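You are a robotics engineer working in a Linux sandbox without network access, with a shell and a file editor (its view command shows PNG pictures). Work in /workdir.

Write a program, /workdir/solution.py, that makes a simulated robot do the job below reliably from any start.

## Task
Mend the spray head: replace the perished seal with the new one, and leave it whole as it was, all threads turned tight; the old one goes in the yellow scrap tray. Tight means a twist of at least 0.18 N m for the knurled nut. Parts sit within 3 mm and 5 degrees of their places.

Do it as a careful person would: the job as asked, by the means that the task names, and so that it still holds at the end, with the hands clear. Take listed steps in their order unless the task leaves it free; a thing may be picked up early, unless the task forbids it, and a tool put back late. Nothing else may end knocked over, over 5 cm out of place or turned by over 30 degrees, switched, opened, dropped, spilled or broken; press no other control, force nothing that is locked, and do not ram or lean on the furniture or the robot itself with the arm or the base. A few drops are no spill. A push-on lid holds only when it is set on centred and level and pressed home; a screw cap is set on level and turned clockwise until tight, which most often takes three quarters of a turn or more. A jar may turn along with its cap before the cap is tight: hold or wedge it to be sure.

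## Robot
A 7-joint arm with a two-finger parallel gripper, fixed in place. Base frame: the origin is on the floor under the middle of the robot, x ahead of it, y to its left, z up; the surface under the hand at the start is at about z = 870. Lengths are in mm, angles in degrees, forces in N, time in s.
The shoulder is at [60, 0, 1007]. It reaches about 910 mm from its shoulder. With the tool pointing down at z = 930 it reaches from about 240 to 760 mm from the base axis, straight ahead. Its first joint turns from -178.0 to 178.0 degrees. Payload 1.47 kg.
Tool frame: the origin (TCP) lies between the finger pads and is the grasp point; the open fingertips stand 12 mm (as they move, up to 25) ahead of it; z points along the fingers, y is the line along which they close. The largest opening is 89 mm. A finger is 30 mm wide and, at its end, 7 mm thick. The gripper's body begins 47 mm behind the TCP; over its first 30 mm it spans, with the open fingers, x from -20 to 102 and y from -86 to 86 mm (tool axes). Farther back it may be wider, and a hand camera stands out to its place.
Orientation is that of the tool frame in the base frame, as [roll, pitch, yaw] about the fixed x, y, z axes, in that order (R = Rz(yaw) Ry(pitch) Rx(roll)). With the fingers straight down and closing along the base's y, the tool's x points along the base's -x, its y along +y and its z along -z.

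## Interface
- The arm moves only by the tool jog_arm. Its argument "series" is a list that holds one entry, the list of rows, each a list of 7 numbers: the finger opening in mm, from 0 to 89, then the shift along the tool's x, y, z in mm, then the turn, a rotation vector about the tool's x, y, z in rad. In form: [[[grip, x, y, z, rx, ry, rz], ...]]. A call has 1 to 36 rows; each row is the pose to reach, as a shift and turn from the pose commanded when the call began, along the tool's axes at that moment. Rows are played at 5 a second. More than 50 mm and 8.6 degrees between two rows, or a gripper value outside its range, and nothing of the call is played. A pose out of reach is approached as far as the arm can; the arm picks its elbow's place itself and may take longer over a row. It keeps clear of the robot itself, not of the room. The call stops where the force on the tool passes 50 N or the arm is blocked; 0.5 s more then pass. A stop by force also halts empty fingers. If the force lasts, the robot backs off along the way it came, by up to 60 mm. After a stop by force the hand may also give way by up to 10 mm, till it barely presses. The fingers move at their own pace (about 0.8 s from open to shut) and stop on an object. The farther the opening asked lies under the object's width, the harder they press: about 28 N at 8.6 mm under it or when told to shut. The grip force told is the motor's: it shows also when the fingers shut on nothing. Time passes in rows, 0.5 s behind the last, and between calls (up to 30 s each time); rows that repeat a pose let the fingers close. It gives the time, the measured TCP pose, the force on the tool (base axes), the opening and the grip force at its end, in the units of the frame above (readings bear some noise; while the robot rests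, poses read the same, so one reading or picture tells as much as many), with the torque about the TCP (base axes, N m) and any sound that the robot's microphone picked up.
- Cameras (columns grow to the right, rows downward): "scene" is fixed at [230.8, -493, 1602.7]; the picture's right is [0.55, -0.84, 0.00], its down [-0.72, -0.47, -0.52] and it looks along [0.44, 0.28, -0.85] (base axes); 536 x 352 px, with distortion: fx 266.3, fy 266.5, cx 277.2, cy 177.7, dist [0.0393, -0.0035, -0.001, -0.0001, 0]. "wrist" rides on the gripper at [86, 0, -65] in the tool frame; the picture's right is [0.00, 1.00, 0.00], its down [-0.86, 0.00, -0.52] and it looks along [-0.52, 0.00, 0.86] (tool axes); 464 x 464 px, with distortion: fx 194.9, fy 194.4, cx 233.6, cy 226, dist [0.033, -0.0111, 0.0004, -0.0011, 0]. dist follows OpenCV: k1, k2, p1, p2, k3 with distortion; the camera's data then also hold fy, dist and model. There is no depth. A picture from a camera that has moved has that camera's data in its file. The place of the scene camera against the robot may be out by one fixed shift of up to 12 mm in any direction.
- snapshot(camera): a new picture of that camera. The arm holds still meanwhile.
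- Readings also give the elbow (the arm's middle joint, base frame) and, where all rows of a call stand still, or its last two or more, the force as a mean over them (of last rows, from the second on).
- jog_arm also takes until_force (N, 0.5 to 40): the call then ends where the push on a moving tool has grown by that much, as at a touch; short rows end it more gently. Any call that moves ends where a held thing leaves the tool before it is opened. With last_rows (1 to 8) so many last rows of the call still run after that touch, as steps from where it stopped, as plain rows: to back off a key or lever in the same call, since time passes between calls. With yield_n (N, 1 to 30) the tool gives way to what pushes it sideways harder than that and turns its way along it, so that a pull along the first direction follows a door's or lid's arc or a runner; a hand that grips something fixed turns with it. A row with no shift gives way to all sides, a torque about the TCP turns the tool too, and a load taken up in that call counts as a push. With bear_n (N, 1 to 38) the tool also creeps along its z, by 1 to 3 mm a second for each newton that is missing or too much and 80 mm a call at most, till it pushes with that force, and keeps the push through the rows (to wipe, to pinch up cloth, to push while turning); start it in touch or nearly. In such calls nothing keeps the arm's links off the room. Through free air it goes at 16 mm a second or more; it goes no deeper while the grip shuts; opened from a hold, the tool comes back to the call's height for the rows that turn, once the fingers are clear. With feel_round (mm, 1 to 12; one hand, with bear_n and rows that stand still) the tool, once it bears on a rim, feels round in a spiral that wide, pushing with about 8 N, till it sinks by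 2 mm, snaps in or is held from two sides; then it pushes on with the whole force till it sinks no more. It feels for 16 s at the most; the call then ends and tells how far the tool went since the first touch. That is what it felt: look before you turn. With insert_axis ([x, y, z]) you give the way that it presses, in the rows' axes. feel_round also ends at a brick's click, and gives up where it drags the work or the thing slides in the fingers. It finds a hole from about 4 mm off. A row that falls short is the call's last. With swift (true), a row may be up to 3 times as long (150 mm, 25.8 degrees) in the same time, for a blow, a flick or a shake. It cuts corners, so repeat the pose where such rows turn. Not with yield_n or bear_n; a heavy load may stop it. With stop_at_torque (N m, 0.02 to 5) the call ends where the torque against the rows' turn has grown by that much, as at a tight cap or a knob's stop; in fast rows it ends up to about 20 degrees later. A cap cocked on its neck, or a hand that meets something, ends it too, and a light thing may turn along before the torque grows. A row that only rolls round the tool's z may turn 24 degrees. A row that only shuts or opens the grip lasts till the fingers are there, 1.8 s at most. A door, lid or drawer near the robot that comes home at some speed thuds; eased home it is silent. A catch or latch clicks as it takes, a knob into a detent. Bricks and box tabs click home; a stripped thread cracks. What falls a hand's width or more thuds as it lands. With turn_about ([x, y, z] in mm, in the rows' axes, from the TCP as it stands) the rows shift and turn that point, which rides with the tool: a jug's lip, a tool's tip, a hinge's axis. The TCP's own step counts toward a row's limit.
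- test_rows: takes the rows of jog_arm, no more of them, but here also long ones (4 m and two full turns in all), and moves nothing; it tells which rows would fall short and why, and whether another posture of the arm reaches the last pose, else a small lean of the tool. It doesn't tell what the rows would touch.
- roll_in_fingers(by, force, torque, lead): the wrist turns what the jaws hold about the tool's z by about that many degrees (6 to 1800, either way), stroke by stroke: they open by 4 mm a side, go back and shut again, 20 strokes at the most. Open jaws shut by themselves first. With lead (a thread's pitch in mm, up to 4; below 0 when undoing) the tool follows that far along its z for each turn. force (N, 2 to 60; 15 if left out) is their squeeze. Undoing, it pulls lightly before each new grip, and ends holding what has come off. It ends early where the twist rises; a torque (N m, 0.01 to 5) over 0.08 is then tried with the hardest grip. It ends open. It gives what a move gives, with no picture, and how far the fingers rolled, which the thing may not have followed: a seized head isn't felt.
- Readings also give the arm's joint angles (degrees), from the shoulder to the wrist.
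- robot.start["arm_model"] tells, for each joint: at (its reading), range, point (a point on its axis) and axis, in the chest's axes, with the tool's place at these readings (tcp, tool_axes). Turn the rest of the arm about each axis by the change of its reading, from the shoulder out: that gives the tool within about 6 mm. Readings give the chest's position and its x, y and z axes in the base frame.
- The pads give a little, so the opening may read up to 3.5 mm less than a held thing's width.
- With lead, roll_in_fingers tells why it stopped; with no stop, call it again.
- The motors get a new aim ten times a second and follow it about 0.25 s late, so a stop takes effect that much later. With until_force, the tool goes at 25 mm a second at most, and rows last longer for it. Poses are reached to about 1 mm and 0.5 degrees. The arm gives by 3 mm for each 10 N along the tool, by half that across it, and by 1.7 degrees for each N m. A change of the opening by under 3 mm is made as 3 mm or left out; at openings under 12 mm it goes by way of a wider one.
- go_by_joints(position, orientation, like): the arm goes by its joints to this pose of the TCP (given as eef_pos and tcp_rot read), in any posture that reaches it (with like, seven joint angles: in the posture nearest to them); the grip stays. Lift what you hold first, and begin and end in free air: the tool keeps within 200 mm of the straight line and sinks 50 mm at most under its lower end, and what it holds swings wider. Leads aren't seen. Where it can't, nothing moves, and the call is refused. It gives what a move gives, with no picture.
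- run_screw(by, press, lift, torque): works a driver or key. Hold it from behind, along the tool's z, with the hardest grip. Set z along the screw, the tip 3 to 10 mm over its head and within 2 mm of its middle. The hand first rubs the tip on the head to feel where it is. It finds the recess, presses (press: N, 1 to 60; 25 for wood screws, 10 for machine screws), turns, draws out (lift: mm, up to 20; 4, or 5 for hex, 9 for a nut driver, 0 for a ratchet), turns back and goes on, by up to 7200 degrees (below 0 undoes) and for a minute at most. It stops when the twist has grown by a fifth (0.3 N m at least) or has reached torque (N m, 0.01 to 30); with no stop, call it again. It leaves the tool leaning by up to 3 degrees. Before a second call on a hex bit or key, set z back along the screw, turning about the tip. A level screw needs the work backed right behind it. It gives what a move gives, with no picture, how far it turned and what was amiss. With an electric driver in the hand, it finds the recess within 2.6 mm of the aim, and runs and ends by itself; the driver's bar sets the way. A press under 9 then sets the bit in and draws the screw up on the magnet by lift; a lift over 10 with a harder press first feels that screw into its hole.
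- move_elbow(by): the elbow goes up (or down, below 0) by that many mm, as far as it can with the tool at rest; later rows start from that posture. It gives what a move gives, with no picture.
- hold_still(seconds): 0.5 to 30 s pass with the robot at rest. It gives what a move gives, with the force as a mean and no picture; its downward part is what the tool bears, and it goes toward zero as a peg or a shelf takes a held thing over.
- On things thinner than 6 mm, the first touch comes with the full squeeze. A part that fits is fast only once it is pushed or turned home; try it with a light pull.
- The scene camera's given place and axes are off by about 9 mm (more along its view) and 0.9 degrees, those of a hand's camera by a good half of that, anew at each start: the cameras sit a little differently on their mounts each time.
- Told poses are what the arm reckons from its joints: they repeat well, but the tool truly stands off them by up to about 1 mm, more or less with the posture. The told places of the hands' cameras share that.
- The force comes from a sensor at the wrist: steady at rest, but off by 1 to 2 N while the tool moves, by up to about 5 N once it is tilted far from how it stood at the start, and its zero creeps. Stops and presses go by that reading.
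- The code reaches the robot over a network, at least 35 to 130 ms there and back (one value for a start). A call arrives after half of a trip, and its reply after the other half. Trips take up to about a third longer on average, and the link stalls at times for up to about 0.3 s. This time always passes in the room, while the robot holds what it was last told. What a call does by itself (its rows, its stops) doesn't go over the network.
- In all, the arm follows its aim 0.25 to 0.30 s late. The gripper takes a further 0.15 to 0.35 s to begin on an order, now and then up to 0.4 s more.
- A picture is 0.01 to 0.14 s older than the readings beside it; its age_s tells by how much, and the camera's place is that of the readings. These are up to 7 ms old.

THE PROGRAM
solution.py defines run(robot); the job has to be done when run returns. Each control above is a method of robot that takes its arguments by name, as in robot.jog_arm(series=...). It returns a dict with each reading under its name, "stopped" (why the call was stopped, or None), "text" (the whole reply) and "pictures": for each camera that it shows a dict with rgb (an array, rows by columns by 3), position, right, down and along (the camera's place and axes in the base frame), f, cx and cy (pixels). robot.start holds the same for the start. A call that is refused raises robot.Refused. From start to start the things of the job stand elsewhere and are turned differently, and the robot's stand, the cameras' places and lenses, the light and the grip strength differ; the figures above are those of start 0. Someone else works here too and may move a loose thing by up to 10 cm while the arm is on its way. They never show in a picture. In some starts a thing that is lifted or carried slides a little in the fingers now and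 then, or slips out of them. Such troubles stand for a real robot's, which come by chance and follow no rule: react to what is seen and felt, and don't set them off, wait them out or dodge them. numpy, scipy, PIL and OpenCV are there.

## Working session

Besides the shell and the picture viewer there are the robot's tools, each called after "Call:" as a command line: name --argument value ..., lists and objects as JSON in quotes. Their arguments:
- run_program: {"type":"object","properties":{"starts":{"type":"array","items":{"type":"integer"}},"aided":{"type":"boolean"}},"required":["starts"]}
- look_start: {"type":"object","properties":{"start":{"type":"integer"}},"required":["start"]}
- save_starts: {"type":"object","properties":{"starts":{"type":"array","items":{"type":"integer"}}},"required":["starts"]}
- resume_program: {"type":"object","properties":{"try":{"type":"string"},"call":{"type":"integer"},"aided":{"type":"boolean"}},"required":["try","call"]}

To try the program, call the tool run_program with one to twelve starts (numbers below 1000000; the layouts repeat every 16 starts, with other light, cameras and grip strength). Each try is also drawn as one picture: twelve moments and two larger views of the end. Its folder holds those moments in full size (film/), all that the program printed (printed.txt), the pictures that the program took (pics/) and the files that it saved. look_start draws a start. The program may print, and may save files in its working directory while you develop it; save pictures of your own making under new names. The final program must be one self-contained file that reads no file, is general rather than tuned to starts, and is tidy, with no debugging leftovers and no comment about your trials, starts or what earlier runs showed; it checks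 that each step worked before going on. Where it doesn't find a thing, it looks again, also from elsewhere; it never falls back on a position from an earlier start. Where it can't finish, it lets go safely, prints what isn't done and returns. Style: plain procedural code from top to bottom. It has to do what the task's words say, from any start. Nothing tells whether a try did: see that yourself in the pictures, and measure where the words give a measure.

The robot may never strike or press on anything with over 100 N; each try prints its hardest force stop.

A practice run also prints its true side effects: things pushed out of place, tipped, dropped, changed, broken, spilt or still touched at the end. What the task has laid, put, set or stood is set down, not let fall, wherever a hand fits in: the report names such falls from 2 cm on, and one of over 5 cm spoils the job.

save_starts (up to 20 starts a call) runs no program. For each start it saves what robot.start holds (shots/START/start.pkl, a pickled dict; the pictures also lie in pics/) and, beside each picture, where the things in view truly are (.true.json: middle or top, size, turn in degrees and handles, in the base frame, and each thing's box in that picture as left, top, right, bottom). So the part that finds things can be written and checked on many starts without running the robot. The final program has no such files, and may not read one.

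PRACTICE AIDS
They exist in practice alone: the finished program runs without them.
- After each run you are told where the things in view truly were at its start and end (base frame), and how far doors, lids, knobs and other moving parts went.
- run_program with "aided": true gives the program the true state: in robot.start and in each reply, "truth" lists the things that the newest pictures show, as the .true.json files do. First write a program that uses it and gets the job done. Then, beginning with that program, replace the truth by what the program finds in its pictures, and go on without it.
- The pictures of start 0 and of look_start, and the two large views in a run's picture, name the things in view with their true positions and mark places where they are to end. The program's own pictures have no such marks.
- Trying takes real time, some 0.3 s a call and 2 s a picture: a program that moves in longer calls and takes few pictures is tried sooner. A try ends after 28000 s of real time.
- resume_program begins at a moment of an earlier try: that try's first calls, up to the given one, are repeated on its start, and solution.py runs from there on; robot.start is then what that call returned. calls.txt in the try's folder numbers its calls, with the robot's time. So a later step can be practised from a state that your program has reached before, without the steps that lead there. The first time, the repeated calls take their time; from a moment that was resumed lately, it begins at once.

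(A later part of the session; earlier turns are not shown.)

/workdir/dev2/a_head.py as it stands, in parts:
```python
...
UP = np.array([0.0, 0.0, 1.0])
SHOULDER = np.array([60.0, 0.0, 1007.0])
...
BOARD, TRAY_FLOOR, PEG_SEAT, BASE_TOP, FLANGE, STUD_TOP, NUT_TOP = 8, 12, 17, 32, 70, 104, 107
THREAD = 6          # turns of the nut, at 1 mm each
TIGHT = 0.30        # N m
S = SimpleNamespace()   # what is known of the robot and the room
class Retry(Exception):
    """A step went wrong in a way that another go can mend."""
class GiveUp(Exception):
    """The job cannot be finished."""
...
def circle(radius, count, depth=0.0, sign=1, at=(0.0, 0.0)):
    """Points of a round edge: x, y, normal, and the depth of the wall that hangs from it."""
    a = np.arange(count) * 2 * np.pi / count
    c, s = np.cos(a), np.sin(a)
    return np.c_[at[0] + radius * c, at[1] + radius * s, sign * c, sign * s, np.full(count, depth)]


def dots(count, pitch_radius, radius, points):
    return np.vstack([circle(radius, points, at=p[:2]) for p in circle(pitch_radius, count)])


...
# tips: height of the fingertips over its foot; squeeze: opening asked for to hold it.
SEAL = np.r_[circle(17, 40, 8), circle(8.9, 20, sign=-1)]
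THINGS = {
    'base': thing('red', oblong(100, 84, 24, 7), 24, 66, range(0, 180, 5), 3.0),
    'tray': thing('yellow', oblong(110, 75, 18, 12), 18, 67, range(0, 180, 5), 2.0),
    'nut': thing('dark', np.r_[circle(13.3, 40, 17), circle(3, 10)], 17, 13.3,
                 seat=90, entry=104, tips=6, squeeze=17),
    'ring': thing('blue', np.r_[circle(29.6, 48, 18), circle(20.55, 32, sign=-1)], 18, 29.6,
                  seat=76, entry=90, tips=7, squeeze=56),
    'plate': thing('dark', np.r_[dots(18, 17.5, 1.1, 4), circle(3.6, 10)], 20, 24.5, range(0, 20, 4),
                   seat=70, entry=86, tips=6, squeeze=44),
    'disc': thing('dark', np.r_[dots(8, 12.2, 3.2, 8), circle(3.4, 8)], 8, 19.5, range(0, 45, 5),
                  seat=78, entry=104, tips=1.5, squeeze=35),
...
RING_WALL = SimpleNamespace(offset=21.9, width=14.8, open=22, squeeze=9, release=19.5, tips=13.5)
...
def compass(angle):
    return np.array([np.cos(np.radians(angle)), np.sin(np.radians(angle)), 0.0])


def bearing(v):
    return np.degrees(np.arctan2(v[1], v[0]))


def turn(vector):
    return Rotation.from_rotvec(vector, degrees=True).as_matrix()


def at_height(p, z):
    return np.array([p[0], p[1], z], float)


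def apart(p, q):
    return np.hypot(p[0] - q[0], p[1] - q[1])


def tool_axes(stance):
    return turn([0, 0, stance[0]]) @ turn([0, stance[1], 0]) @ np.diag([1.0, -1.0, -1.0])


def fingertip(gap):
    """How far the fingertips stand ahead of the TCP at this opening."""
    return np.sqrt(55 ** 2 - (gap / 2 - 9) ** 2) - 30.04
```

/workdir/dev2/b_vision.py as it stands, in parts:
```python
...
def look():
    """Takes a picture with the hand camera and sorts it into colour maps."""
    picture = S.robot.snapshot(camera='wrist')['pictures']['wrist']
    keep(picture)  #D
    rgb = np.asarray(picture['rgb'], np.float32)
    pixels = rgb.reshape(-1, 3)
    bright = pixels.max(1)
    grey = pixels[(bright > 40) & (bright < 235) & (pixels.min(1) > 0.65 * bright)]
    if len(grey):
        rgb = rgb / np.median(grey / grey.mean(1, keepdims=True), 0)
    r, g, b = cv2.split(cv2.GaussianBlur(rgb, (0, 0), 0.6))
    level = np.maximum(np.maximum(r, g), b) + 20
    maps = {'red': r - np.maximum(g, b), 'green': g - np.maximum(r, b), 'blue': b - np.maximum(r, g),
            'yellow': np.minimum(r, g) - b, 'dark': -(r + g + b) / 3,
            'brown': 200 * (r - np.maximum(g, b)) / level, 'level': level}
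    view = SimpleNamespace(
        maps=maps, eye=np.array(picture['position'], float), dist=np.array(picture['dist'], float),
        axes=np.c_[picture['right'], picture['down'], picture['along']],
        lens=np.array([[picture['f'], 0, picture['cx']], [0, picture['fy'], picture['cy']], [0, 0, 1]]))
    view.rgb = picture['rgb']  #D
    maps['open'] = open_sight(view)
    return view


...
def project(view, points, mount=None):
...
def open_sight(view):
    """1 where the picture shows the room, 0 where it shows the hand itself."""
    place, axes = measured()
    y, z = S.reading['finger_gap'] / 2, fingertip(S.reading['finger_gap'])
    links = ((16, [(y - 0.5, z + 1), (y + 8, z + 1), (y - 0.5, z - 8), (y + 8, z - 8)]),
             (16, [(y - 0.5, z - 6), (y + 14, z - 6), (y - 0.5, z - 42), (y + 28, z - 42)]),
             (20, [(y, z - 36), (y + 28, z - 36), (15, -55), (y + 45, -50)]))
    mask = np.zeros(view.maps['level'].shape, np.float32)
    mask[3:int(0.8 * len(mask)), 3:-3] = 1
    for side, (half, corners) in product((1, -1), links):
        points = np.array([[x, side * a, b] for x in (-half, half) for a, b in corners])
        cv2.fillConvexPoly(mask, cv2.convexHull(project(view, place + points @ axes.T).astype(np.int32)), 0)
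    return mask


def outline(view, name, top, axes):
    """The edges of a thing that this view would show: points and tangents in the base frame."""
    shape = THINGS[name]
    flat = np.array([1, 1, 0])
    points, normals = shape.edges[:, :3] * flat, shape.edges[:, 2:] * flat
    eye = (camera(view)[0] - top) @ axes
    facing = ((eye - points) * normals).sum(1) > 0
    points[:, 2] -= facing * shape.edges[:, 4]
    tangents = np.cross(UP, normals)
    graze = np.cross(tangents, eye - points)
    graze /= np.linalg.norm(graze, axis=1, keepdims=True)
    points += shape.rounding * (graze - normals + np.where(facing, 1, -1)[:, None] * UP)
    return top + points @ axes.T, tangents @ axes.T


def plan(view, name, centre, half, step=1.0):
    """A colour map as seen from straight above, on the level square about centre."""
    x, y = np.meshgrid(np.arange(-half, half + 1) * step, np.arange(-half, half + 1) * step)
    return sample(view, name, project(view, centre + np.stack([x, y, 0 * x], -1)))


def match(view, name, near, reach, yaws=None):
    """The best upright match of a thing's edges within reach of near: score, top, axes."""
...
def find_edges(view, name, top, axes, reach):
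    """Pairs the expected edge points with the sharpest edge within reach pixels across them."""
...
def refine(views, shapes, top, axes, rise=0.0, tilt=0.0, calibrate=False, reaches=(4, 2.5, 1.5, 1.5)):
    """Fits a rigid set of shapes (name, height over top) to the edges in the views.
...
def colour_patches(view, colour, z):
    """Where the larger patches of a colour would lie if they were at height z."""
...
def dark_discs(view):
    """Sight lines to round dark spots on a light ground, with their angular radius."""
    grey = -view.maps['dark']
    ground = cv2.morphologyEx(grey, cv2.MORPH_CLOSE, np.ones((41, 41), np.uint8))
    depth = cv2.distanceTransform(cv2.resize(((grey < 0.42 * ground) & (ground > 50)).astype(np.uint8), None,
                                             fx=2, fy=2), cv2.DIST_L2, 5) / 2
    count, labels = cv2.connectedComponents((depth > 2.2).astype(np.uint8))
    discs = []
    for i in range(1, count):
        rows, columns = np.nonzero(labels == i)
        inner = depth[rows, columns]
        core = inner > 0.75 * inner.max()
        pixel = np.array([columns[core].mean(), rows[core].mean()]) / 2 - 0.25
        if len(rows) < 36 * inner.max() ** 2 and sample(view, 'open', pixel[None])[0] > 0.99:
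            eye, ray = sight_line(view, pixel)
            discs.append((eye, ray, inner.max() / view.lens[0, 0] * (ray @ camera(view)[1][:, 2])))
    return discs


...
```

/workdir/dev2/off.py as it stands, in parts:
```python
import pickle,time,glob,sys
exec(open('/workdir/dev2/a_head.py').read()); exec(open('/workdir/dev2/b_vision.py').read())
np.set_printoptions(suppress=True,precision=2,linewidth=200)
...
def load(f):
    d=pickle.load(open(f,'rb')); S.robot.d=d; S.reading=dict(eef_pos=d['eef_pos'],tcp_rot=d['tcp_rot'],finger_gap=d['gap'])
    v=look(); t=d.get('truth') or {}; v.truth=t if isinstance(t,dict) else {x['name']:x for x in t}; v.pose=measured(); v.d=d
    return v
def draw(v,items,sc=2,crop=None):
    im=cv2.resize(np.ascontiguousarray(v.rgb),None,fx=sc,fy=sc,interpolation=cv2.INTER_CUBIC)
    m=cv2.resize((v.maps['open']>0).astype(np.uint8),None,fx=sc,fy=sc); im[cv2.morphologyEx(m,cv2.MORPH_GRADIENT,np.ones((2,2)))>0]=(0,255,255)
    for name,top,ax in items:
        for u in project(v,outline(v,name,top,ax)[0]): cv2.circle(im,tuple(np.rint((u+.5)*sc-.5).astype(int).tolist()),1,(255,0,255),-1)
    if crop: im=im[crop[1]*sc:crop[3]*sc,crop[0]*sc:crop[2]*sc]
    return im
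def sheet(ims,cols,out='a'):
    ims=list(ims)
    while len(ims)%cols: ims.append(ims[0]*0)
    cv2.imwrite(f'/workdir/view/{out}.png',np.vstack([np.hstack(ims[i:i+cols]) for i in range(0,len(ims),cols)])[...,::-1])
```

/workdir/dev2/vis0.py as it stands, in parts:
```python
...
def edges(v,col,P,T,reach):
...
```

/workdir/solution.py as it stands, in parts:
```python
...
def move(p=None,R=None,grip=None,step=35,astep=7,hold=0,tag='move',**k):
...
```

View /workdir/view/a.png

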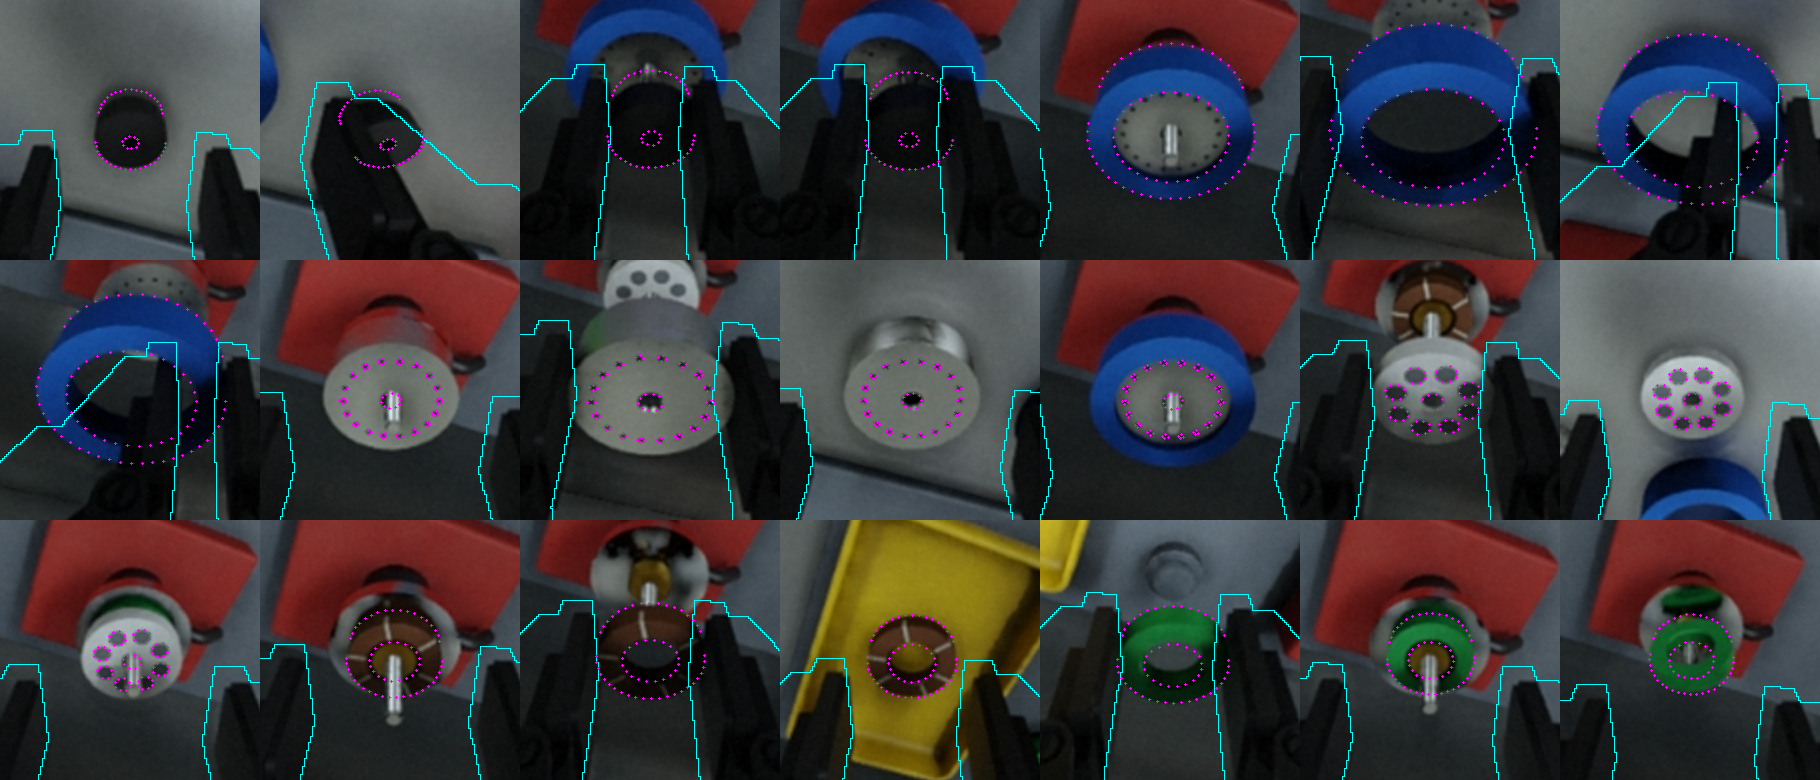

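```bash
cd /workdir && python3 - <<'E'
import re
s=open('dev2/b_vision.py').read()
s=s.replace("(16, [(y - 0.5, z - 6), (y + 14, z - 6), (y - 0.5, z - 42), (y + 28, z - 42)]),\n             (20, [(y, z - 36), (y + 28, z - 36), (15, -55), (y + 45, -50)]))","(16, [(y - 0.5, z - 7), (y + 14, z - 7), (y - 0.5, z - 45), (y + 14, z - 45)]),\n             (18, [(y, z - 38), (y + 24, z - 38), (15, -55), (y + 45, -55)]))")
s=s.replace("    return top + points @ axes.T, tangents @ axes.T","    keep = ~(facing & (shape.edges[:, 4] < 0))\n    return top + points[keep] @ axes.T, tangents[keep] @ axes.T".replace('keep','sharp'))
s=s.replace("'dark': -(r + g + b) / 3,","'dark': -level,").replace("grey = -view.maps['dark']","grey = view.maps['level'] - 20")
open('dev2/b_vision.py','w').write(s)
s=open('dev2/a_head.py').read()
s=s.replace("circle(8.9, 20, sign=-1)","circle(8.9, 24, -1, sign=-1)").replace("dots(8, 12.2,","dots(8, 12.08,").replace("dots(18, 17.5,","dots(18, 17.45,")
s=s.replace('''"""Points of a round edge: x, y, normal, and the depth of the wall that hangs from it."""''','''"""Points of a round edge: x, y, normal, and the depth of the wall that hangs from it.

    A depth below 0 marks an edge that shows only where its wall is turned away.
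    """''')
open('dev2/a_head.py','w').write(s)
E
cat > dev2/t6.py <<'E'
exec(open('/workdir/dev2/off.py').read())
S.mount=pickle.load(open('dev2/cal2.pkl','rb'))[:6]
ims=[]
for f in('007/d0','012/w4','010/inknurled','012/w0','010/preknurled'):
  r,n=f.split('/'); v=load(f'runs/{r}_start2/x_{n}.pkl'); t=v.truth['knurled nut']; c=np.array(t['centre'],float); c[2]=t['foot_top_z'][1]
  for dep,rad in((17,13.3),(15,13.3),(14,13.3),(13,13.3),(12,13.3),(14,13.0)):
    THINGS['nut'].edges=np.r_[circle(rad,40,dep),circle(3,10)]
    sc,top,ax=match(v,'nut',c,10); t2,a2,q=refine([v],[('nut',0)],top,ax,reaches=(2,1.5,1.5))
    P,U,N,_=find_edges(v,'nut',t2,a2,2); e=((project(v,P)-U)*N).sum(1)
    print(f,dep,rad,'%.2f %.2f'%(sc,q),t2-c,'rms %.2f mean %.2f'%(np.sqrt((e**2).mean()),e.mean()))
for f in ('012/w0','008/e0','004/a2'):
    r,n=f.split('/'); v=load(f'runs/{r}_start2/x_{n}.pkl'); v.rgb=(255*(v.rgb/255.)**0.6).astype(np.uint8); ims.append(draw(v,[],2,(80,200,400,420)))
v=load('runs/004_start2/x_a3.pkl'); v.rgb=(255*(v.rgb/255.)**0.6).astype(np.uint8);u=project(v,np.array([564,17,968.])).astype(int)
ims.append(cv2.resize(v.rgb[u[1]-33:u[1]+22,u[0]-40:u[0]+40],None,fx=8,fy=8,interpolation=cv2.INTER_CUBIC))
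sheet(ims,2)
E
python3 dev2/t6.py
```

```text
007/d0 17 13.3 0.87 0.72 [0.55 2.58 0.  ] rms 1.05 mean 0.42
007/d0 15 13.3 0.88 0.70 [1.28 2.85 0.  ] rms 0.81 mean 0.53
007/d0 14 13.3 0.89 0.82 [1.1  2.76 0.  ] rms 0.59 mean 0.35
007/d0 13 13.3 0.90 1.00 [0.91 2.69 0.  ] rms 0.38 mean 0.19
007/d0 12 13.3 0.90 1.00 [0.7  2.59 0.  ] rms 0.21 mean 0.01
007/d0 14 13.0 0.90 0.94 [1.08 2.76 0.  ] rms 0.43 mean 0.07
012/w4 17 13.3 0.48 0.59 [1.37 2.22 0.  ] rms 1.09 mean -0.11
012/w4 15 13.3 0.56 0.65 [1.39 2.3  0.  ] rms 0.79 mean 0.18
012/w4 14 13.3 0.60 0.70 [1.43 2.3  0.  ] rms 1.02 mean 0.36
012/w4 13 13.3 0.63 0.57 [2.16 2.22 0.  ] rms 0.84 mean 0.38
012/w4 12 13.3 0.63 0.95 [1.74 2.25 0.  ] rms 0.43 mean 0.16
012/w4 14 13.0 0.62 0.54 [2.47 2.42 0.  ] rms 0.93 mean 0.37
010/inknurled 17 13.3 0.48 0.74 [1.26 2.07 0.  ] rms 0.73 mean -0.10
010/inknurled 15 13.3 0.51 0.65 [1.27 2.15 0.  ] rms 0.99 mean 0.09
010/inknurled 14 13.3 0.56 0.34 [2.19 2.14 0.  ] rms 1.00 mean 0.64
010/inknurled 13 13.3 0.59 0.73 [1.85 2.11 0.  ] rms 0.65 mean 0.35
010/inknurled 12 13.3 0.59 1.00 [1.47 2.03 0.  ] rms 0.29 mean 0.06
010/inknurled 14 13.0 0.59 0.61 [2.2 2.2 0. ] rms 0.75 mean 0.37
012/w0 17 13.3 0.87 0.80 [0.85 2.46 0.  ] rms 1.02 mean 0.39
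012/w0 15 13.3 0.88 0.64 [1.08 2.73 0.  ] rms 1.06 mean 0.51
012/w0 14 13.3 0.88 0.62 [1.53 3.17 0.  ] rms 0.77 mean 0.48
012/w0 13 13.3 0.89 1.00 [1.33 2.91 0.  ] rms 0.43 mean 0.29
012/w0 12 13.3 0.90 1.00 [0.95 2.56 0.  ] rms 0.19 mean 0.08
012/w0 14 13.0 0.89 0.88 [1.55 3.16 0.  ] rms 0.63 mean 0.24
010/preknurled 17 13.3 0.49 0.61 [0.37 2.43 0.  ] rms 1.03 mean 0.21
010/preknurled 15 13.3 0.55 0.62 [0.67 2.43 0.  ] rms 1.01 mean 0.49
010/preknurled 14 13.3 0.58 0.65 [1.01 2.4  0.  ] rms 1.07 mean 0.67
010/preknurled 13 13.3 0.60 0.76 [0.84 2.41 0.  ] rms 0.71 mean 0.36
010/preknurled 12 13.3 0.60 1.00 [0.59 2.43 0.  ] rms 0.38 mean 0.10
010/preknurled 14 13.0 0.61 0.72 [0.97 2.46 0.  ] rms 0.84 mean 0.38
```

View /workdir/view/a.png

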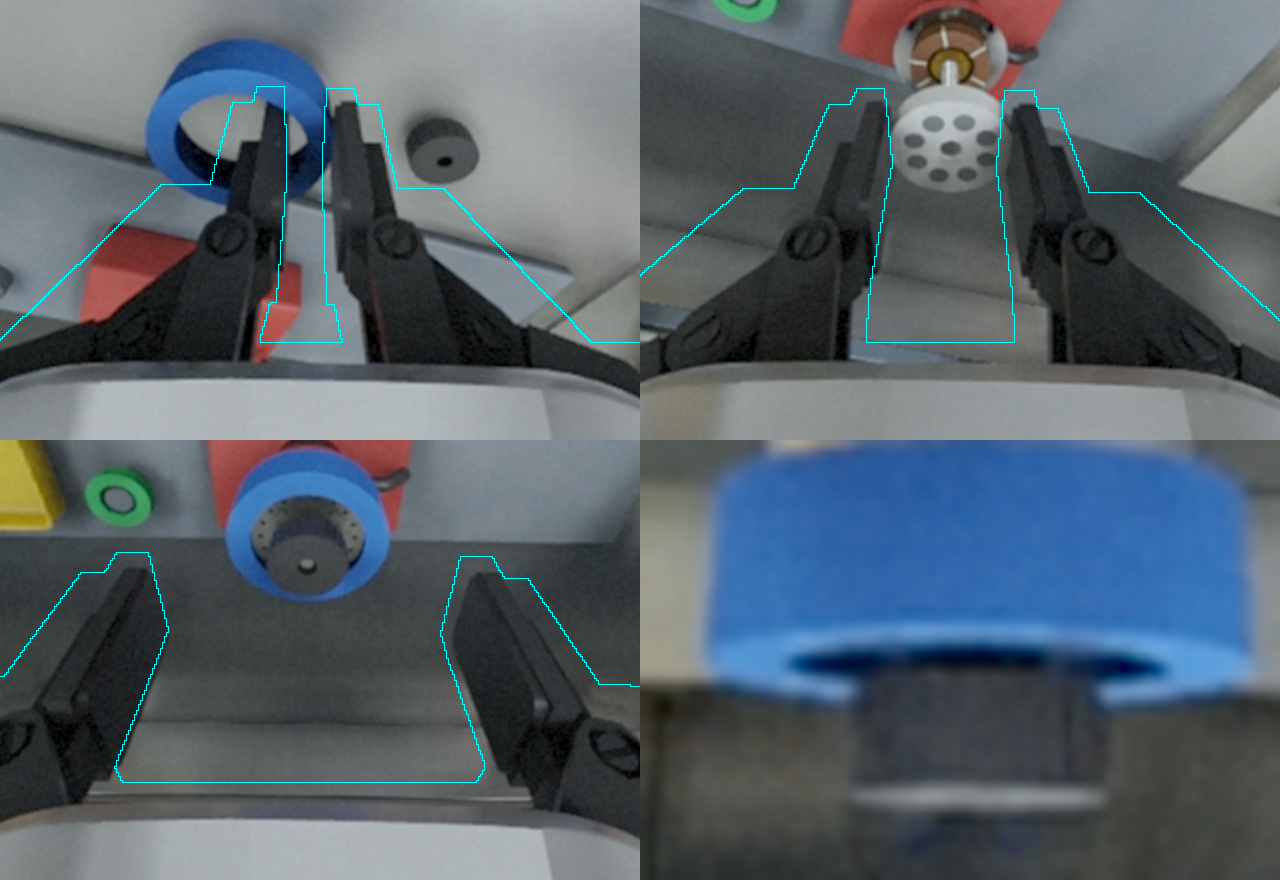

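```bash
cd /workdir && python3 - <<'E'
s=open('dev2/b_vision.py').read()
s=s.replace("(16, [(y - 0.5, z - 7), (y + 14, z - 7), (y - 0.5, z - 45), (y + 14, z - 45)]),\n             (18, [(y, z - 38), (y + 24, z - 38), (15, -55), (y + 45, -55)]))","(15, [(y - 0.5, z - 13), (y + 14, z - 13), (y - 0.5, z - 45), (y + 14, z - 45)]),\n             (16, [(y, z - 42), (y + 21, z - 42), (17, -55), (y + 42, -55)]))")
s=s.replace("((16, [(y - 0.5, z + 1), (y + 8, z + 1), (y - 0.5, z - 8), (y + 8, z - 8)]),","((15, [(y - 0.5, z), (y + 8, z), (y - 0.5, z - 14), (y + 8, z - 14)]),")
open('dev2/b_vision.py','w').write(s)
s=open('dev2/a_head.py').read()
s=s.replace("circle(13.3, 40, 17)","circle(13.25, 40, 12)")
open('dev2/a_head.py','w').write(s)
E
cat > dev2/c_move.py <<'E'

# ---------------------------------------------------------------- room for the hand

def mark(name, centre, z_top, half=(0, 0), radius=0, yaw=0, z_foot=0, wall=0):
    """Notes an obstacle: an upright box with round corners, hollow if it has a wall."""
    S.solids[name] = [centre[0], centre[1], yaw, *half, radius, z_foot, z_top, wall]


def distances(points, skip=()):
    """How far each point lies from the nearest obstacle."""
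    rows = [row for name, row in S.solids.items() if name not in skip]
    if not rows:
        return np.full(len(points), 1000.0)
    x, y, yaw, half_x, half_y, radius, z_foot, z_top, wall = np.array(rows, float).T[:, :, None]
    offset = (points[:, 0] - x + 1j * (points[:, 1] - y)) * np.exp(-1j * np.radians(yaw))

    def beyond(a, b):
        return np.hypot(np.maximum(a, 0), np.maximum(b, 0)) + np.minimum(np.maximum(a, b), 0)

    flat = beyond(abs(offset.real) - half_x, abs(offset.imag) - half_y) - radius
    flat = np.where(wall > 0, abs(flat + wall / 2) - wall / 2, flat)
    return beyond(flat, np.maximum(z_foot - points[:, 2], points[:, 2] - z_top)).min(0)


def hand_balls(gap):
    """The hand and wrist as balls (x, y, z, radius) in the tool frame."""
    y, z = gap / 2, fingertip(gap)
    balls = [(90, b, -68, 21) for b in (-28, 0, 28)] + [(55, 0, -90, 30)]
    balls += [(0, 0, c, 45) for c in range(-115, -320, -20)]
    for side in (1, -1):
        balls += [(a, side * (y + 3.5), z - 3.5, 3.5) for a in (-11.5, 0, 11.5)]
        balls += [(a, side * (y + 6), z - c, 6) for a in (-9, 9) for c in (14, 26, 38)]
        balls += [(0, side * (y + 22), c, 20) for c in (-45, -65, -85)]
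    return np.array(balls, float)


def room(place, stance, gap, skip=(), load=False):
    """How far the hand, with its load if asked, is from touching anything or from its reach's end."""
    axes, balls = tool_axes(stance), hand_balls(gap)
    centres, radii = place + balls[:, :3] @ axes.T, balls[:, 3]
    floor = (centres[:, 2] - radii)[radii > 10].min() - S.table - 15
    if load and S.held:
        part = THINGS[S.held]
        rim = np.c_[circle(part.radius - 2, 10)[:, :2], np.full(10, 2 - part.height)]
        centres, radii = np.r_[centres, place + axes @ S.hold + rim], np.r_[radii, np.full(10, 2)]
    wrist = place - 247 * axes[:, 2] - SHOULDER
    inward = axes[:, 2] * (wrist @ axes[:, 2]) - wrist
    stretch = 655 - np.linalg.norm(wrist + 76 * inward / np.linalg.norm(inward))
    return min((distances(centres, skip) - radii).min(), floor, stretch, apart(place, SHOULDER) - 215)


def headings(place, side=None):
    """The headings that the wrist can take at this place, clear of its end stop."""
    side = side or S.side
    return bearing(place - SHOULDER) + 360 - side * np.arange(166.0, 20.0, -4.0)


def choose_stances(*tasks):
    """One lean, and a heading for each task, that leave the hand the most room.

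    A task is (a function that gives its TCP places for a stance, opening, obstacles to skip).
    """
    best = (np.inf, None, 0)
    for lean in range(0, 36, 3):
        total, stances, least = 0.5 * lean, [], np.inf
        for places, gap, skip in tasks:
            options = []
            for heading in headings(places((0, 0))[0]):
                free = min(room(p, (heading, lean), gap, skip) for p in places((heading, lean)))
                astray = abs((heading - bearing(S.out) + 180) % 360 - 180)
                options.append((0.4 * max(10 - free, 0) ** 2 + 0.03 * astray, heading, free))
            cost, heading, free = min(options)
            total, least = total + cost, min(least, free)
            stances.append((heading, lean))
        best = min(best, (total, stances, least), key=lambda option: option[0])
        if best[0] < 0.5 * (lean + 3):
            break
    note('stances', np.round(best[1]).tolist(), 'room', best[2])  #D
    if best[2] < 0:
        raise GiveUp('there is no room for the hand')
    return best[1]


def widest_swing(places, gap, side=None):
    """The widest free range of headings at the head, with as little lean as will do: low, high, lean."""
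    best = (0, 0, 0)
    for lean in range(0, 21, 5):
        run = []
        for heading in headings(S.head, side):
            free = min(room(p, (heading, lean), gap, ('stack',)) for p in places((heading, lean)))
            run = (run + [heading])[-31:] if free > 7 else []
            if run and abs(run[-1] - run[0]) > best[1] - best[0]:
                best = (min(run), max(run), lean)
        if best[1] - best[0] >= 28:
            break
    return best


# ---------------------------------------------------------------- moving

def measured():
    reading = S.reading
    return np.array(reading['eef_pos'], float), Rotation.from_euler('xyz', reading['tcp_rot'], True).as_matrix()


def stance_now():
    """The stance that the arm was last told, its heading wound as the wrist is."""
    heading = bearing(S.axes[:, 1]) + 90
    wound = bearing(S.place - SHOULDER) + 360 - S.reading['joint angles'][6]
    return np.array([heading + 360 * round((wound - heading) / 360), -np.degrees(np.arcsin(S.axes[2, 0]))])


def jog(steps, **options):
    """Plays steps (opening, TCP place, tool axes); tells whether something stopped them."""
    def relative(place, axes):
        return np.r_[S.axes.T @ (place - S.place), Rotation.from_matrix(S.axes.T @ axes).as_rotvec()]

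    moves = np.array([relative(place, axes) for _, place, axes in steps])
    rows = [[float(step[0]), *map(float, move)] for step, move in zip(steps, moves)]
    S.reading = S.robot.jog_arm(series=[rows], **options)
    reached, told = relative(*measured()), moves[-1]
    stopped = bool(S.reading['stopped'])
    if stopped:
        path = np.vstack([np.linspace(a, b, 40) for a, b in zip(np.r_[np.zeros((1, 6)), moves], moves)])
        told = path[np.linalg.norm((path - reached) * [1, 1, 1, 100, 100, 100], axis=1).argmin()]
    trace(rows, options, reached - told)  #D
    if np.linalg.norm(S.reading['ft_force']) < 1.5:
        told = told + 0.3 * (reached - told)
    S.place, S.axes = S.place + S.axes @ told[:3], S.axes @ Rotation.from_rotvec(told[3:]).as_matrix()
    S.gap = steps[-1][0]
    if S.held and not gripping():
        name, S.held = S.held, None
        S.tops[name] = at_height(S.place, S.table + THINGS[name].height)
        S.lost.add(name)
        raise Retry(f'the {name} slipped out of the fingers')
    return stopped


def gripping():
    return S.reading['finger_gap'] > S.gap + 1 and 'left' not in str(S.reading['stopped'])


def glide(place, stance=None, gap=None, pace=35.0, **options):
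    """Moves straight, pace mm a row; tells whether something stopped the move."""
    start, first = S.place, stance_now()
    S.stance = np.array(S.stance if stance is None else stance, float)
    gap = S.gap if gap is None else gap
    count = int(max(np.linalg.norm(place - start) / pace, np.linalg.norm(S.stance - first) / 7.5)) + 1
    steps = [(gap, start + (place - start) * k / count, tool_axes(first + (S.stance - first) * k / count))
             for k in range(1, count + 1)]
    return any(jog(steps[k:k + 22], **options) for k in range(0, count, 22))


def set_gap(gap):
    jog([(gap, S.place, S.axes)])


def travel(place, stance, gap=None):
    """Goes to a pose through free air: straight if there is room, else higher and farther out."""
    gap = S.gap if gap is None else gap
    start, first, wide = S.place, stance_now(), max(gap, S.gap)
    stance = np.array(stance, float)
    high = max(start[2], place[2], S.table + NUT_TOP + 45)
    routes = [[(place, stance)]]
    for near, far in sorted(product((0, 30, 70), repeat=2), key=sum):
        routes.append([(at_height(start + near * S.out, high), first),
                       (at_height(place + far * S.out, high), stance), (place, stance)])

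    def least_room(route):
        legs = zip([(start, first)] + route, route)
        return min(room(p + (q - p) * t, a + (b - a) * t, wide, load=True) for (p, a), (q, b) in legs
                   for t in np.linspace(0, 1, int(np.linalg.norm(q - p) / 12 + np.linalg.norm(b - a) / 8) + 2))

    needed = min(10, room(start, first, wide, load=True), room(place, stance, wide, load=True)) - 0.7
    route = next((r for r in routes if least_room(r) > needed), None) or max(routes, key=least_room)
    note('travel', routes.index(route) if route is routes[0] else len(route), 'needed', needed, 'has', least_room(route))  #D
    for k, (point, pose) in enumerate(route):
        if k == len(route) - 1 or np.linalg.norm(point - S.place) + np.linalg.norm(pose - S.stance) > 1:
            if glide(point, pose, gap):
                raise Retry('the hand met something on its way')


def rise(height):
    """Draws the hand back from the work: up, and outward if it leans."""
    glide(S.place + height * UP, pace=12)

E
cat > dev2/d_task.py <<'E'

# ---------------------------------------------------------------- finding things

def note_head(top, axes):
    S.head, S.head_axes = at_height(top, S.table), axes
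    mark('base', top, S.table + BASE_TOP, (50, 42), yaw=bearing(axes[:, 0]))
    mark('lever', top, S.table + 55, radius=52)
    mark('stack', top, S.table + (NUT_TOP if 'nut' in S.stack else STUD_TOP), radius=30)
    for name in S.stack:
        S.tops[name] = seated(name)


def note_tray(top, axes):
    S.tray = top
    mark('tray', top, top[2], (47, 29.5), 8, bearing(axes[:, 0]), wall=4.5)


def note_part(name, top):
    S.tops[name] = top
    mark(name, top, top[2], radius=THINGS[name].radius)


def seated(name):
    """The middle of a part's top when it sits on the head."""
    return S.head + (THINGS[name].seat + THINGS[name].height) * UP


def spot(view, name, height, least):
    """A coloured thing anywhere in the view, height over the table: top and axes, or None."""
    found = []
    for near in colour_patches(view, THINGS[name].colour, S.table + height):
        if apart(near, SHOULDER) < 900:
            score, top, axes = match(view, name, near, 40 if THINGS[name].radius > 30 else 15)
            if name == 'base' and 'ring' in S.stack:
                score = min(score, match(view, 'ring', top + 62 * UP, 8)[0] + 0.05)
            found.append((score, top, axes))
    score, top, axes = max(found, key=lambda f: f[0], default=(0, None, None))
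    note('spot', name, score, top)  #D
    return refine([view], [(name, 0)], top, axes)[:2] if score > least else None


def overview(azimuth, radius=290, height=300):
    """A picture of the bench from well back, the hand at this azimuth from the shoulder."""
    if S.place[2] < S.table + height - 20:
        glide(at_height(S.place + 80 * S.out * (S.cabinet is not None), S.table + height))
    place = at_height(SHOULDER + radius * compass(azimuth), S.table + height)
    if glide(place, (azimuth + 360 - 158 * S.side, 30)):
        raise GiveUp('the hand met something while looking round')
    return look()


def survey():
    """Finds the head, the new seal, the tray and the cabinet from afar."""
    views, found = [], {}
    wanted = {'base': (BASE_TOP, 0.38), 'new seal': (PEG_SEAT + 8, 0.42), 'tray': (BOARD + 18, 0.5)}

    def take(azimuth, **how):
        views.append(overview(azimuth, **how))
        for name, (height, least) in wanted.items():
            seen = spot(views[-1], name, height, least)
            if seen:
                found[name] = seen

    for azimuth in (-20, 20, -60, 60, -100, 100):
        take(azimuth)
        if 'base' in found:
            break
    else:
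        raise GiveUp('the spray head was not found')
    middle = bearing(found['base'][0] - SHOULDER)
    take(middle + 22)
    take(middle - 26)
    take(middle, radius=330, height=320)
    for aside in (-45, 45, -10, 10):
        if len(found) < len(wanted):
            take(middle + aside, radius=310 - aside / 2)
    if len(found) < len(wanted):
        raise GiveUp(f'not found: {", ".join(sorted(set(wanted) - set(found)))}')
    note_head(*found['base'])
    note_tray(*found['tray'])
    note_part('new seal', found['new seal'][0])
    S.peg, S.overviews = S.tops['new seal'], views
    map_bench(views)


def map_bench(views):
    """Notes the cabinet over the bench, and closes off what lies beyond the board's far end."""
    cabinet = S.cabinet = find_cabinet(views) or S.cabinet
    S.out = cabinet.out if cabinet else compass(bearing(SHOULDER - S.head))
    along = np.cross(UP, S.out)
    along *= np.sign((S.head - S.peg) @ along)
    mark('beyond', S.peg + 500 * along, S.table + 270, (200, 200), yaw=bearing(along))
    if cabinet:
        nearest = round((S.head - cabinet.knob) @ cabinet.along / cabinet.pitch)
        mark('cabinet', cabinet.knob - 225 * S.out, 2000, (200, 900), yaw=bearing(S.out), z_foot=cabinet.lowest - 36)
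        for k in range(-3, 4):
            mark(f'knobs {k}', cabinet.knob + (nearest + k) * cabinet.pitch * cabinet.along - 13 * S.out, 2000,
                 (13, 13), yaw=bearing(S.out), z_foot=cabinet.lowest - 13)
        note('cabinet', bearing(S.out), cabinet.pitch, cabinet.lowest, 'head n', (S.head - cabinet.knob) @ S.out, 'seal n', (S.peg - cabinet.knob) @ S.out, len(dbg.knobs[0]), dbg.knobs[1].sum())  #D


def over_head(stance, gap, clear=10):
    """The TCP place that puts the fingertips just over the head's top."""
    return S.head + (NUT_TOP + clear + 15 * np.sin(np.radians(stance[1]))) * UP - tool_axes(stance)[:, 2] * fingertip(gap)


def pick_side():
    """Winds the wrist to the side of its end stop that gives the longer strokes at the nut."""
    def width(side):
        low, high, lean = widest_swing(nut_places, 36, side)
        return min(high - low, 70) - 3 * lean + 10 * (side == S.side)

    side = max((1, -1), key=width)
    note('side', S.side, width(1), width(-1))  #D
    if side != S.side:
        azimuth = bearing(S.head - SHOULDER)
        place = at_height(SHOULDER + 290 * compass(azimuth), S.table + 300)
        glide(place, (azimuth + 360 - 150 * S.side, 0), 44)
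        S.side = side
        if glide(place, (azimuth + 360 - 150 * side, 0)):
            raise GiveUp('the hand met something while turning round')


def touch_nut():
    """The height of the nut's top, felt with the shut fingers."""
    stance, = choose_stances((lambda s: [over_head(s, 0), over_head(s, 0, 0)], 44, ('stack',)))
    corner = np.array([15.0 * (stance[1] > 0), 0, fingertip(0)])
    aside = 8 * compass(stance[0]) * (stance[1] > 0)
    place = S.head + NUT_TOP * UP - tool_axes(stance) @ corner + aside
    travel(place + 10 * UP, stance, 0)
    if not glide(place + 4 * UP, pace=2, until_force=3) and not glide(place - 8 * UP, pace=0.8, until_force=3):
        raise Retry('the nut was not felt')
    place, axes = measured()
    height = (place + axes @ corner)[2]
    glide(S.place + 10 * UP)
    return height


def calibrate():
    """Learns how the camera sits on the hand, and the head's exact place and height."""
    shapes = [('base', 0), ('ring', 62)]

    def fit_head(views, rise, reaches):
        top, axes, agree = refine(views, shapes, S.head + BASE_TOP * UP, S.head_axes, rise, calibrate=True,
                                  reaches=reaches)
        note('calibrate', len(views), top, agree, S.mount)  #D
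        note_head(top, axes)
        return agree

    def view_from(back, height, lean):
        heading = min(headings(S.head), key=lambda h: abs((h - bearing(S.out) + 180) % 360 - 180))
        travel(S.head + back * S.out + height * UP, (heading, lean), 60)
        return look()

    views = [view_from(130, 170, 30)]
    seen = spot(views[0], 'base', BASE_TOP, 0.38)
    if not seen:
        survey()
        raise Retry('the spray head has moved')
    note_head(*seen)
    views.append(view_from(65, 155, 5))
    note_head(*match(views[1], 'base', S.head + BASE_TOP * UP, 20)[1:])
    if fit_head(views, 3, (14, 10, 6, 4, 3, 2)) < 0.4:
        S.mount = np.zeros(6)
        raise Retry('the spray head has moved')
    map_bench(S.overviews + views[:1])
    low, high, lean = widest_swing(lambda s: [over_head(s, 44)], 44)
    if high - low < 12:
        raise GiveUp('there is no room for the hand over the spray head')
    for heading in np.linspace(low, high, 3)[::S.side]:
        travel(over_head((heading, lean), 44), (heading, lean), 44)
        views += [look()] * 2
    if fit_head(views, 3, (9, 6, 4, 2, 2)) < 0.5:
        S.mount = np.zeros(6)
        raise Retry('the spray head has moved')
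    S.table = touch_nut() - NUT_TOP
    note_head(S.head, S.head_axes)
    fit_head(views, 0, (3, 2, 1.5))
    map_bench(S.overviews + views[:1])
    for name, height in (('new seal', PEG_SEAT + 8), ('tray', BOARD + 18)):
        seen = spot(views[0], name, height, 0.42)
        if seen and name == 'tray':
            note_tray(*seen)
        elif seen:
            note_part(name, seen[0])


def see_head(view):
    """Updates the head's place from its red base; False if it is not where it was."""
    yaw = bearing(S.head_axes[:, 0])
    score, top, axes = match(view, 'base', S.head + BASE_TOP * UP, 12, yaw + np.arange(-12, 13, 3))
    top, axes, agree = refine([view], [('base', 0)], top, axes, reaches=(3, 2, 1.5))
    note('head', score, agree, top - S.head, bearing(axes[:, 0]) - yaw)  #D
    if score < 0.33 or agree < 0.4:
        return False
    note_head(top, axes)
    return True


def vantage_points(near):
    """Moves the camera to one place after another over the bench, the nearest first; yields the views."""
    along = np.cross(UP, S.out)
    middle = (S.head + S.peg) / 2
    points = [near + 40 * S.out] + sorted((middle + a * along + b * S.out for a in (-130, 0, 130)
                                           for b in (50, 150, 250)), key=lambda p: apart(p, near))
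    for point in points:
        place = at_height(point, S.table + NUT_TOP + 55)
        options = [(room(place, (h, 8), 70 if not S.held else S.gap), h) for h in headings(place)[:16]]
        free, heading = max(options, key=lambda option: min(option[0], 15))
        if free > 5:
            travel(place, (heading, 8), None if S.held else 70)
            yield look(), at_height(place + 10 * compass(heading), S.table)


def find_head():
    for view, _ in vantage_points(S.head + 40 * S.out):
        for height in (BASE_TOP, BASE_TOP - BOARD):
            seen = spot(view, 'base', height, 0.38)
            if seen:
                return note_head(*seen)
    raise GiveUp('the spray head is lost')


def find_tray():
    for view, _ in vantage_points(S.tray + 30 * S.out):
        seen = spot(view, 'tray', BOARD + 18, 0.45)
        if seen:
            return note_tray(*refine([view], [('tray', 0)], *seen, rise=4)[:2])
    raise GiveUp('the scrap tray is lost')


def see_part(view, name, near, reach):
    """The middle of a part's top, within reach of near and at its height, or None."""
    score, top, axes = match(view, name, near, reach)
    top, axes, agree = refine([view], [(name, 0)], top, axes, reaches=(2, 1.5, 1.5))
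    note('part', name, score, agree, top - near)  #D
    return top if score > 0.4 and agree > (0.25 if name == 'old seal' else 0.55) else None


def find_part(name):
    """Searches the bench for a part that is not where it was left."""
    S.solids.pop(name, None)
    for view, middle in vantage_points(S.tops[name]):
        for foot in (0, BOARD, PEG_SEAT, BASE_TOP):
            top = see_part(view, name, middle + (foot + THINGS[name].height) * UP, 100)
            if top is not None:
                S.lost.discard(name)
                return note_part(name, top)
    raise GiveUp(f'the {name} is lost')


# ---------------------------------------------------------------- handling parts

def grip_of(name):
    """How a part is taken where it lies now. The ring is soft off the head, so there it is taken by its wall."""
    part = THINGS[name]
    if name == 'ring' and name not in S.stack:
        return RING_WALL
    width = 2 * part.radius
    return SimpleNamespace(offset=0, width=width, open=width + 11, squeeze=part.squeeze, release=width + 8,
                           tips=part.tips)


def grip_place(name, top, stance, grip):
    """The TCP place for holding a part whose top is at top; a leaning finger grips near its low corner."""
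    shift = min(stance[1], 6)
    tips = grip.tips + max((15 - shift) * np.sin(np.radians(stance[1])) - 0.7, 0)
    return (top + (tips - THINGS[name].height) * UP
            - tool_axes(stance) @ [shift, -grip.offset, fingertip(grip.width)])


def headroom(name, top, on_head):
    """How far a part has to be lifted from there to be carried off."""
    foot = top[2] - THINGS[name].height - S.table
    return max((STUD_TOP + 6 if on_head else BOARD + 24) - foot, 12)


def task_at(name, top, grip, on_head):
    def places(stance):
        low = grip_place(name, top, stance, grip)
        return [low, low + headroom(name, top, on_head) * UP]

    return places, grip.open, ('stack', 'lever', name) if on_head else (name,)


def nut_places(stance):
    low = grip_place('nut', seated('nut'), stance, grip_of('nut'))
    return [low, low + THREAD * UP]


def held_top():
    place, axes = measured()
    return place + axes @ S.hold


def carry_place(top):
    """The TCP place that brings the top of the held part to top."""
    return top - tool_axes(S.stance) @ S.hold


def pick(name, target):
    """Looks at a part from close by, grips it and lifts it. Returns the stance for the task that target gives."""
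    if name in S.lost:
        find_part(name)
    grip, on_head = grip_of(name), name in S.stack
    for _ in range(5):
        top = S.tops[name]
        here = task_at(name, top, grip, on_head)
        stance, next_stance = choose_stances(here, target(name, grip))
        hover = here[0](stance)[1]
        travel(hover + 4 * UP * (name == 'nut' and on_head), stance, grip.open)
        view = look()
        if on_head:
            if not see_head(view):
                find_head()
                continue
        else:
            seen = see_part(view, name, top, 20)
            if seen is None:
                find_part(name)
                continue
            note_part(name, seen)
        if apart(top, S.tops[name]) < 5:
            break
    else:
        raise Retry(f'the {name} does not stay in its place')
    top = S.tops[name]
    low = grip_place(name, top, stance, grip)
    if apart(low, S.place) > 1:
        glide(at_height(low, S.place[2]))
    if glide(low, pace=4, until_force=4):
        rise(hover[2] - S.place[2])
        raise Retry(f'the fingers met something at the {name}')
    set_gap(grip.squeeze)
    if not grip.width - 2.5 < S.reading['finger_gap'] < grip.width + 2 or not gripping():
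        set_gap(grip.open)
        rise(hover[2] - S.place[2])
        raise Retry(f'the {name} was not caught')
    place, axes = measured()
    S.held, S.grip, S.hold = name, grip, axes.T @ (top - place)
    S.hold[1] = -grip.offset
    S.stack.discard(name)
    S.solids.pop(name, None)
    if glide(at_height(S.place, hover[2]), pace=4.5, until_force=5):
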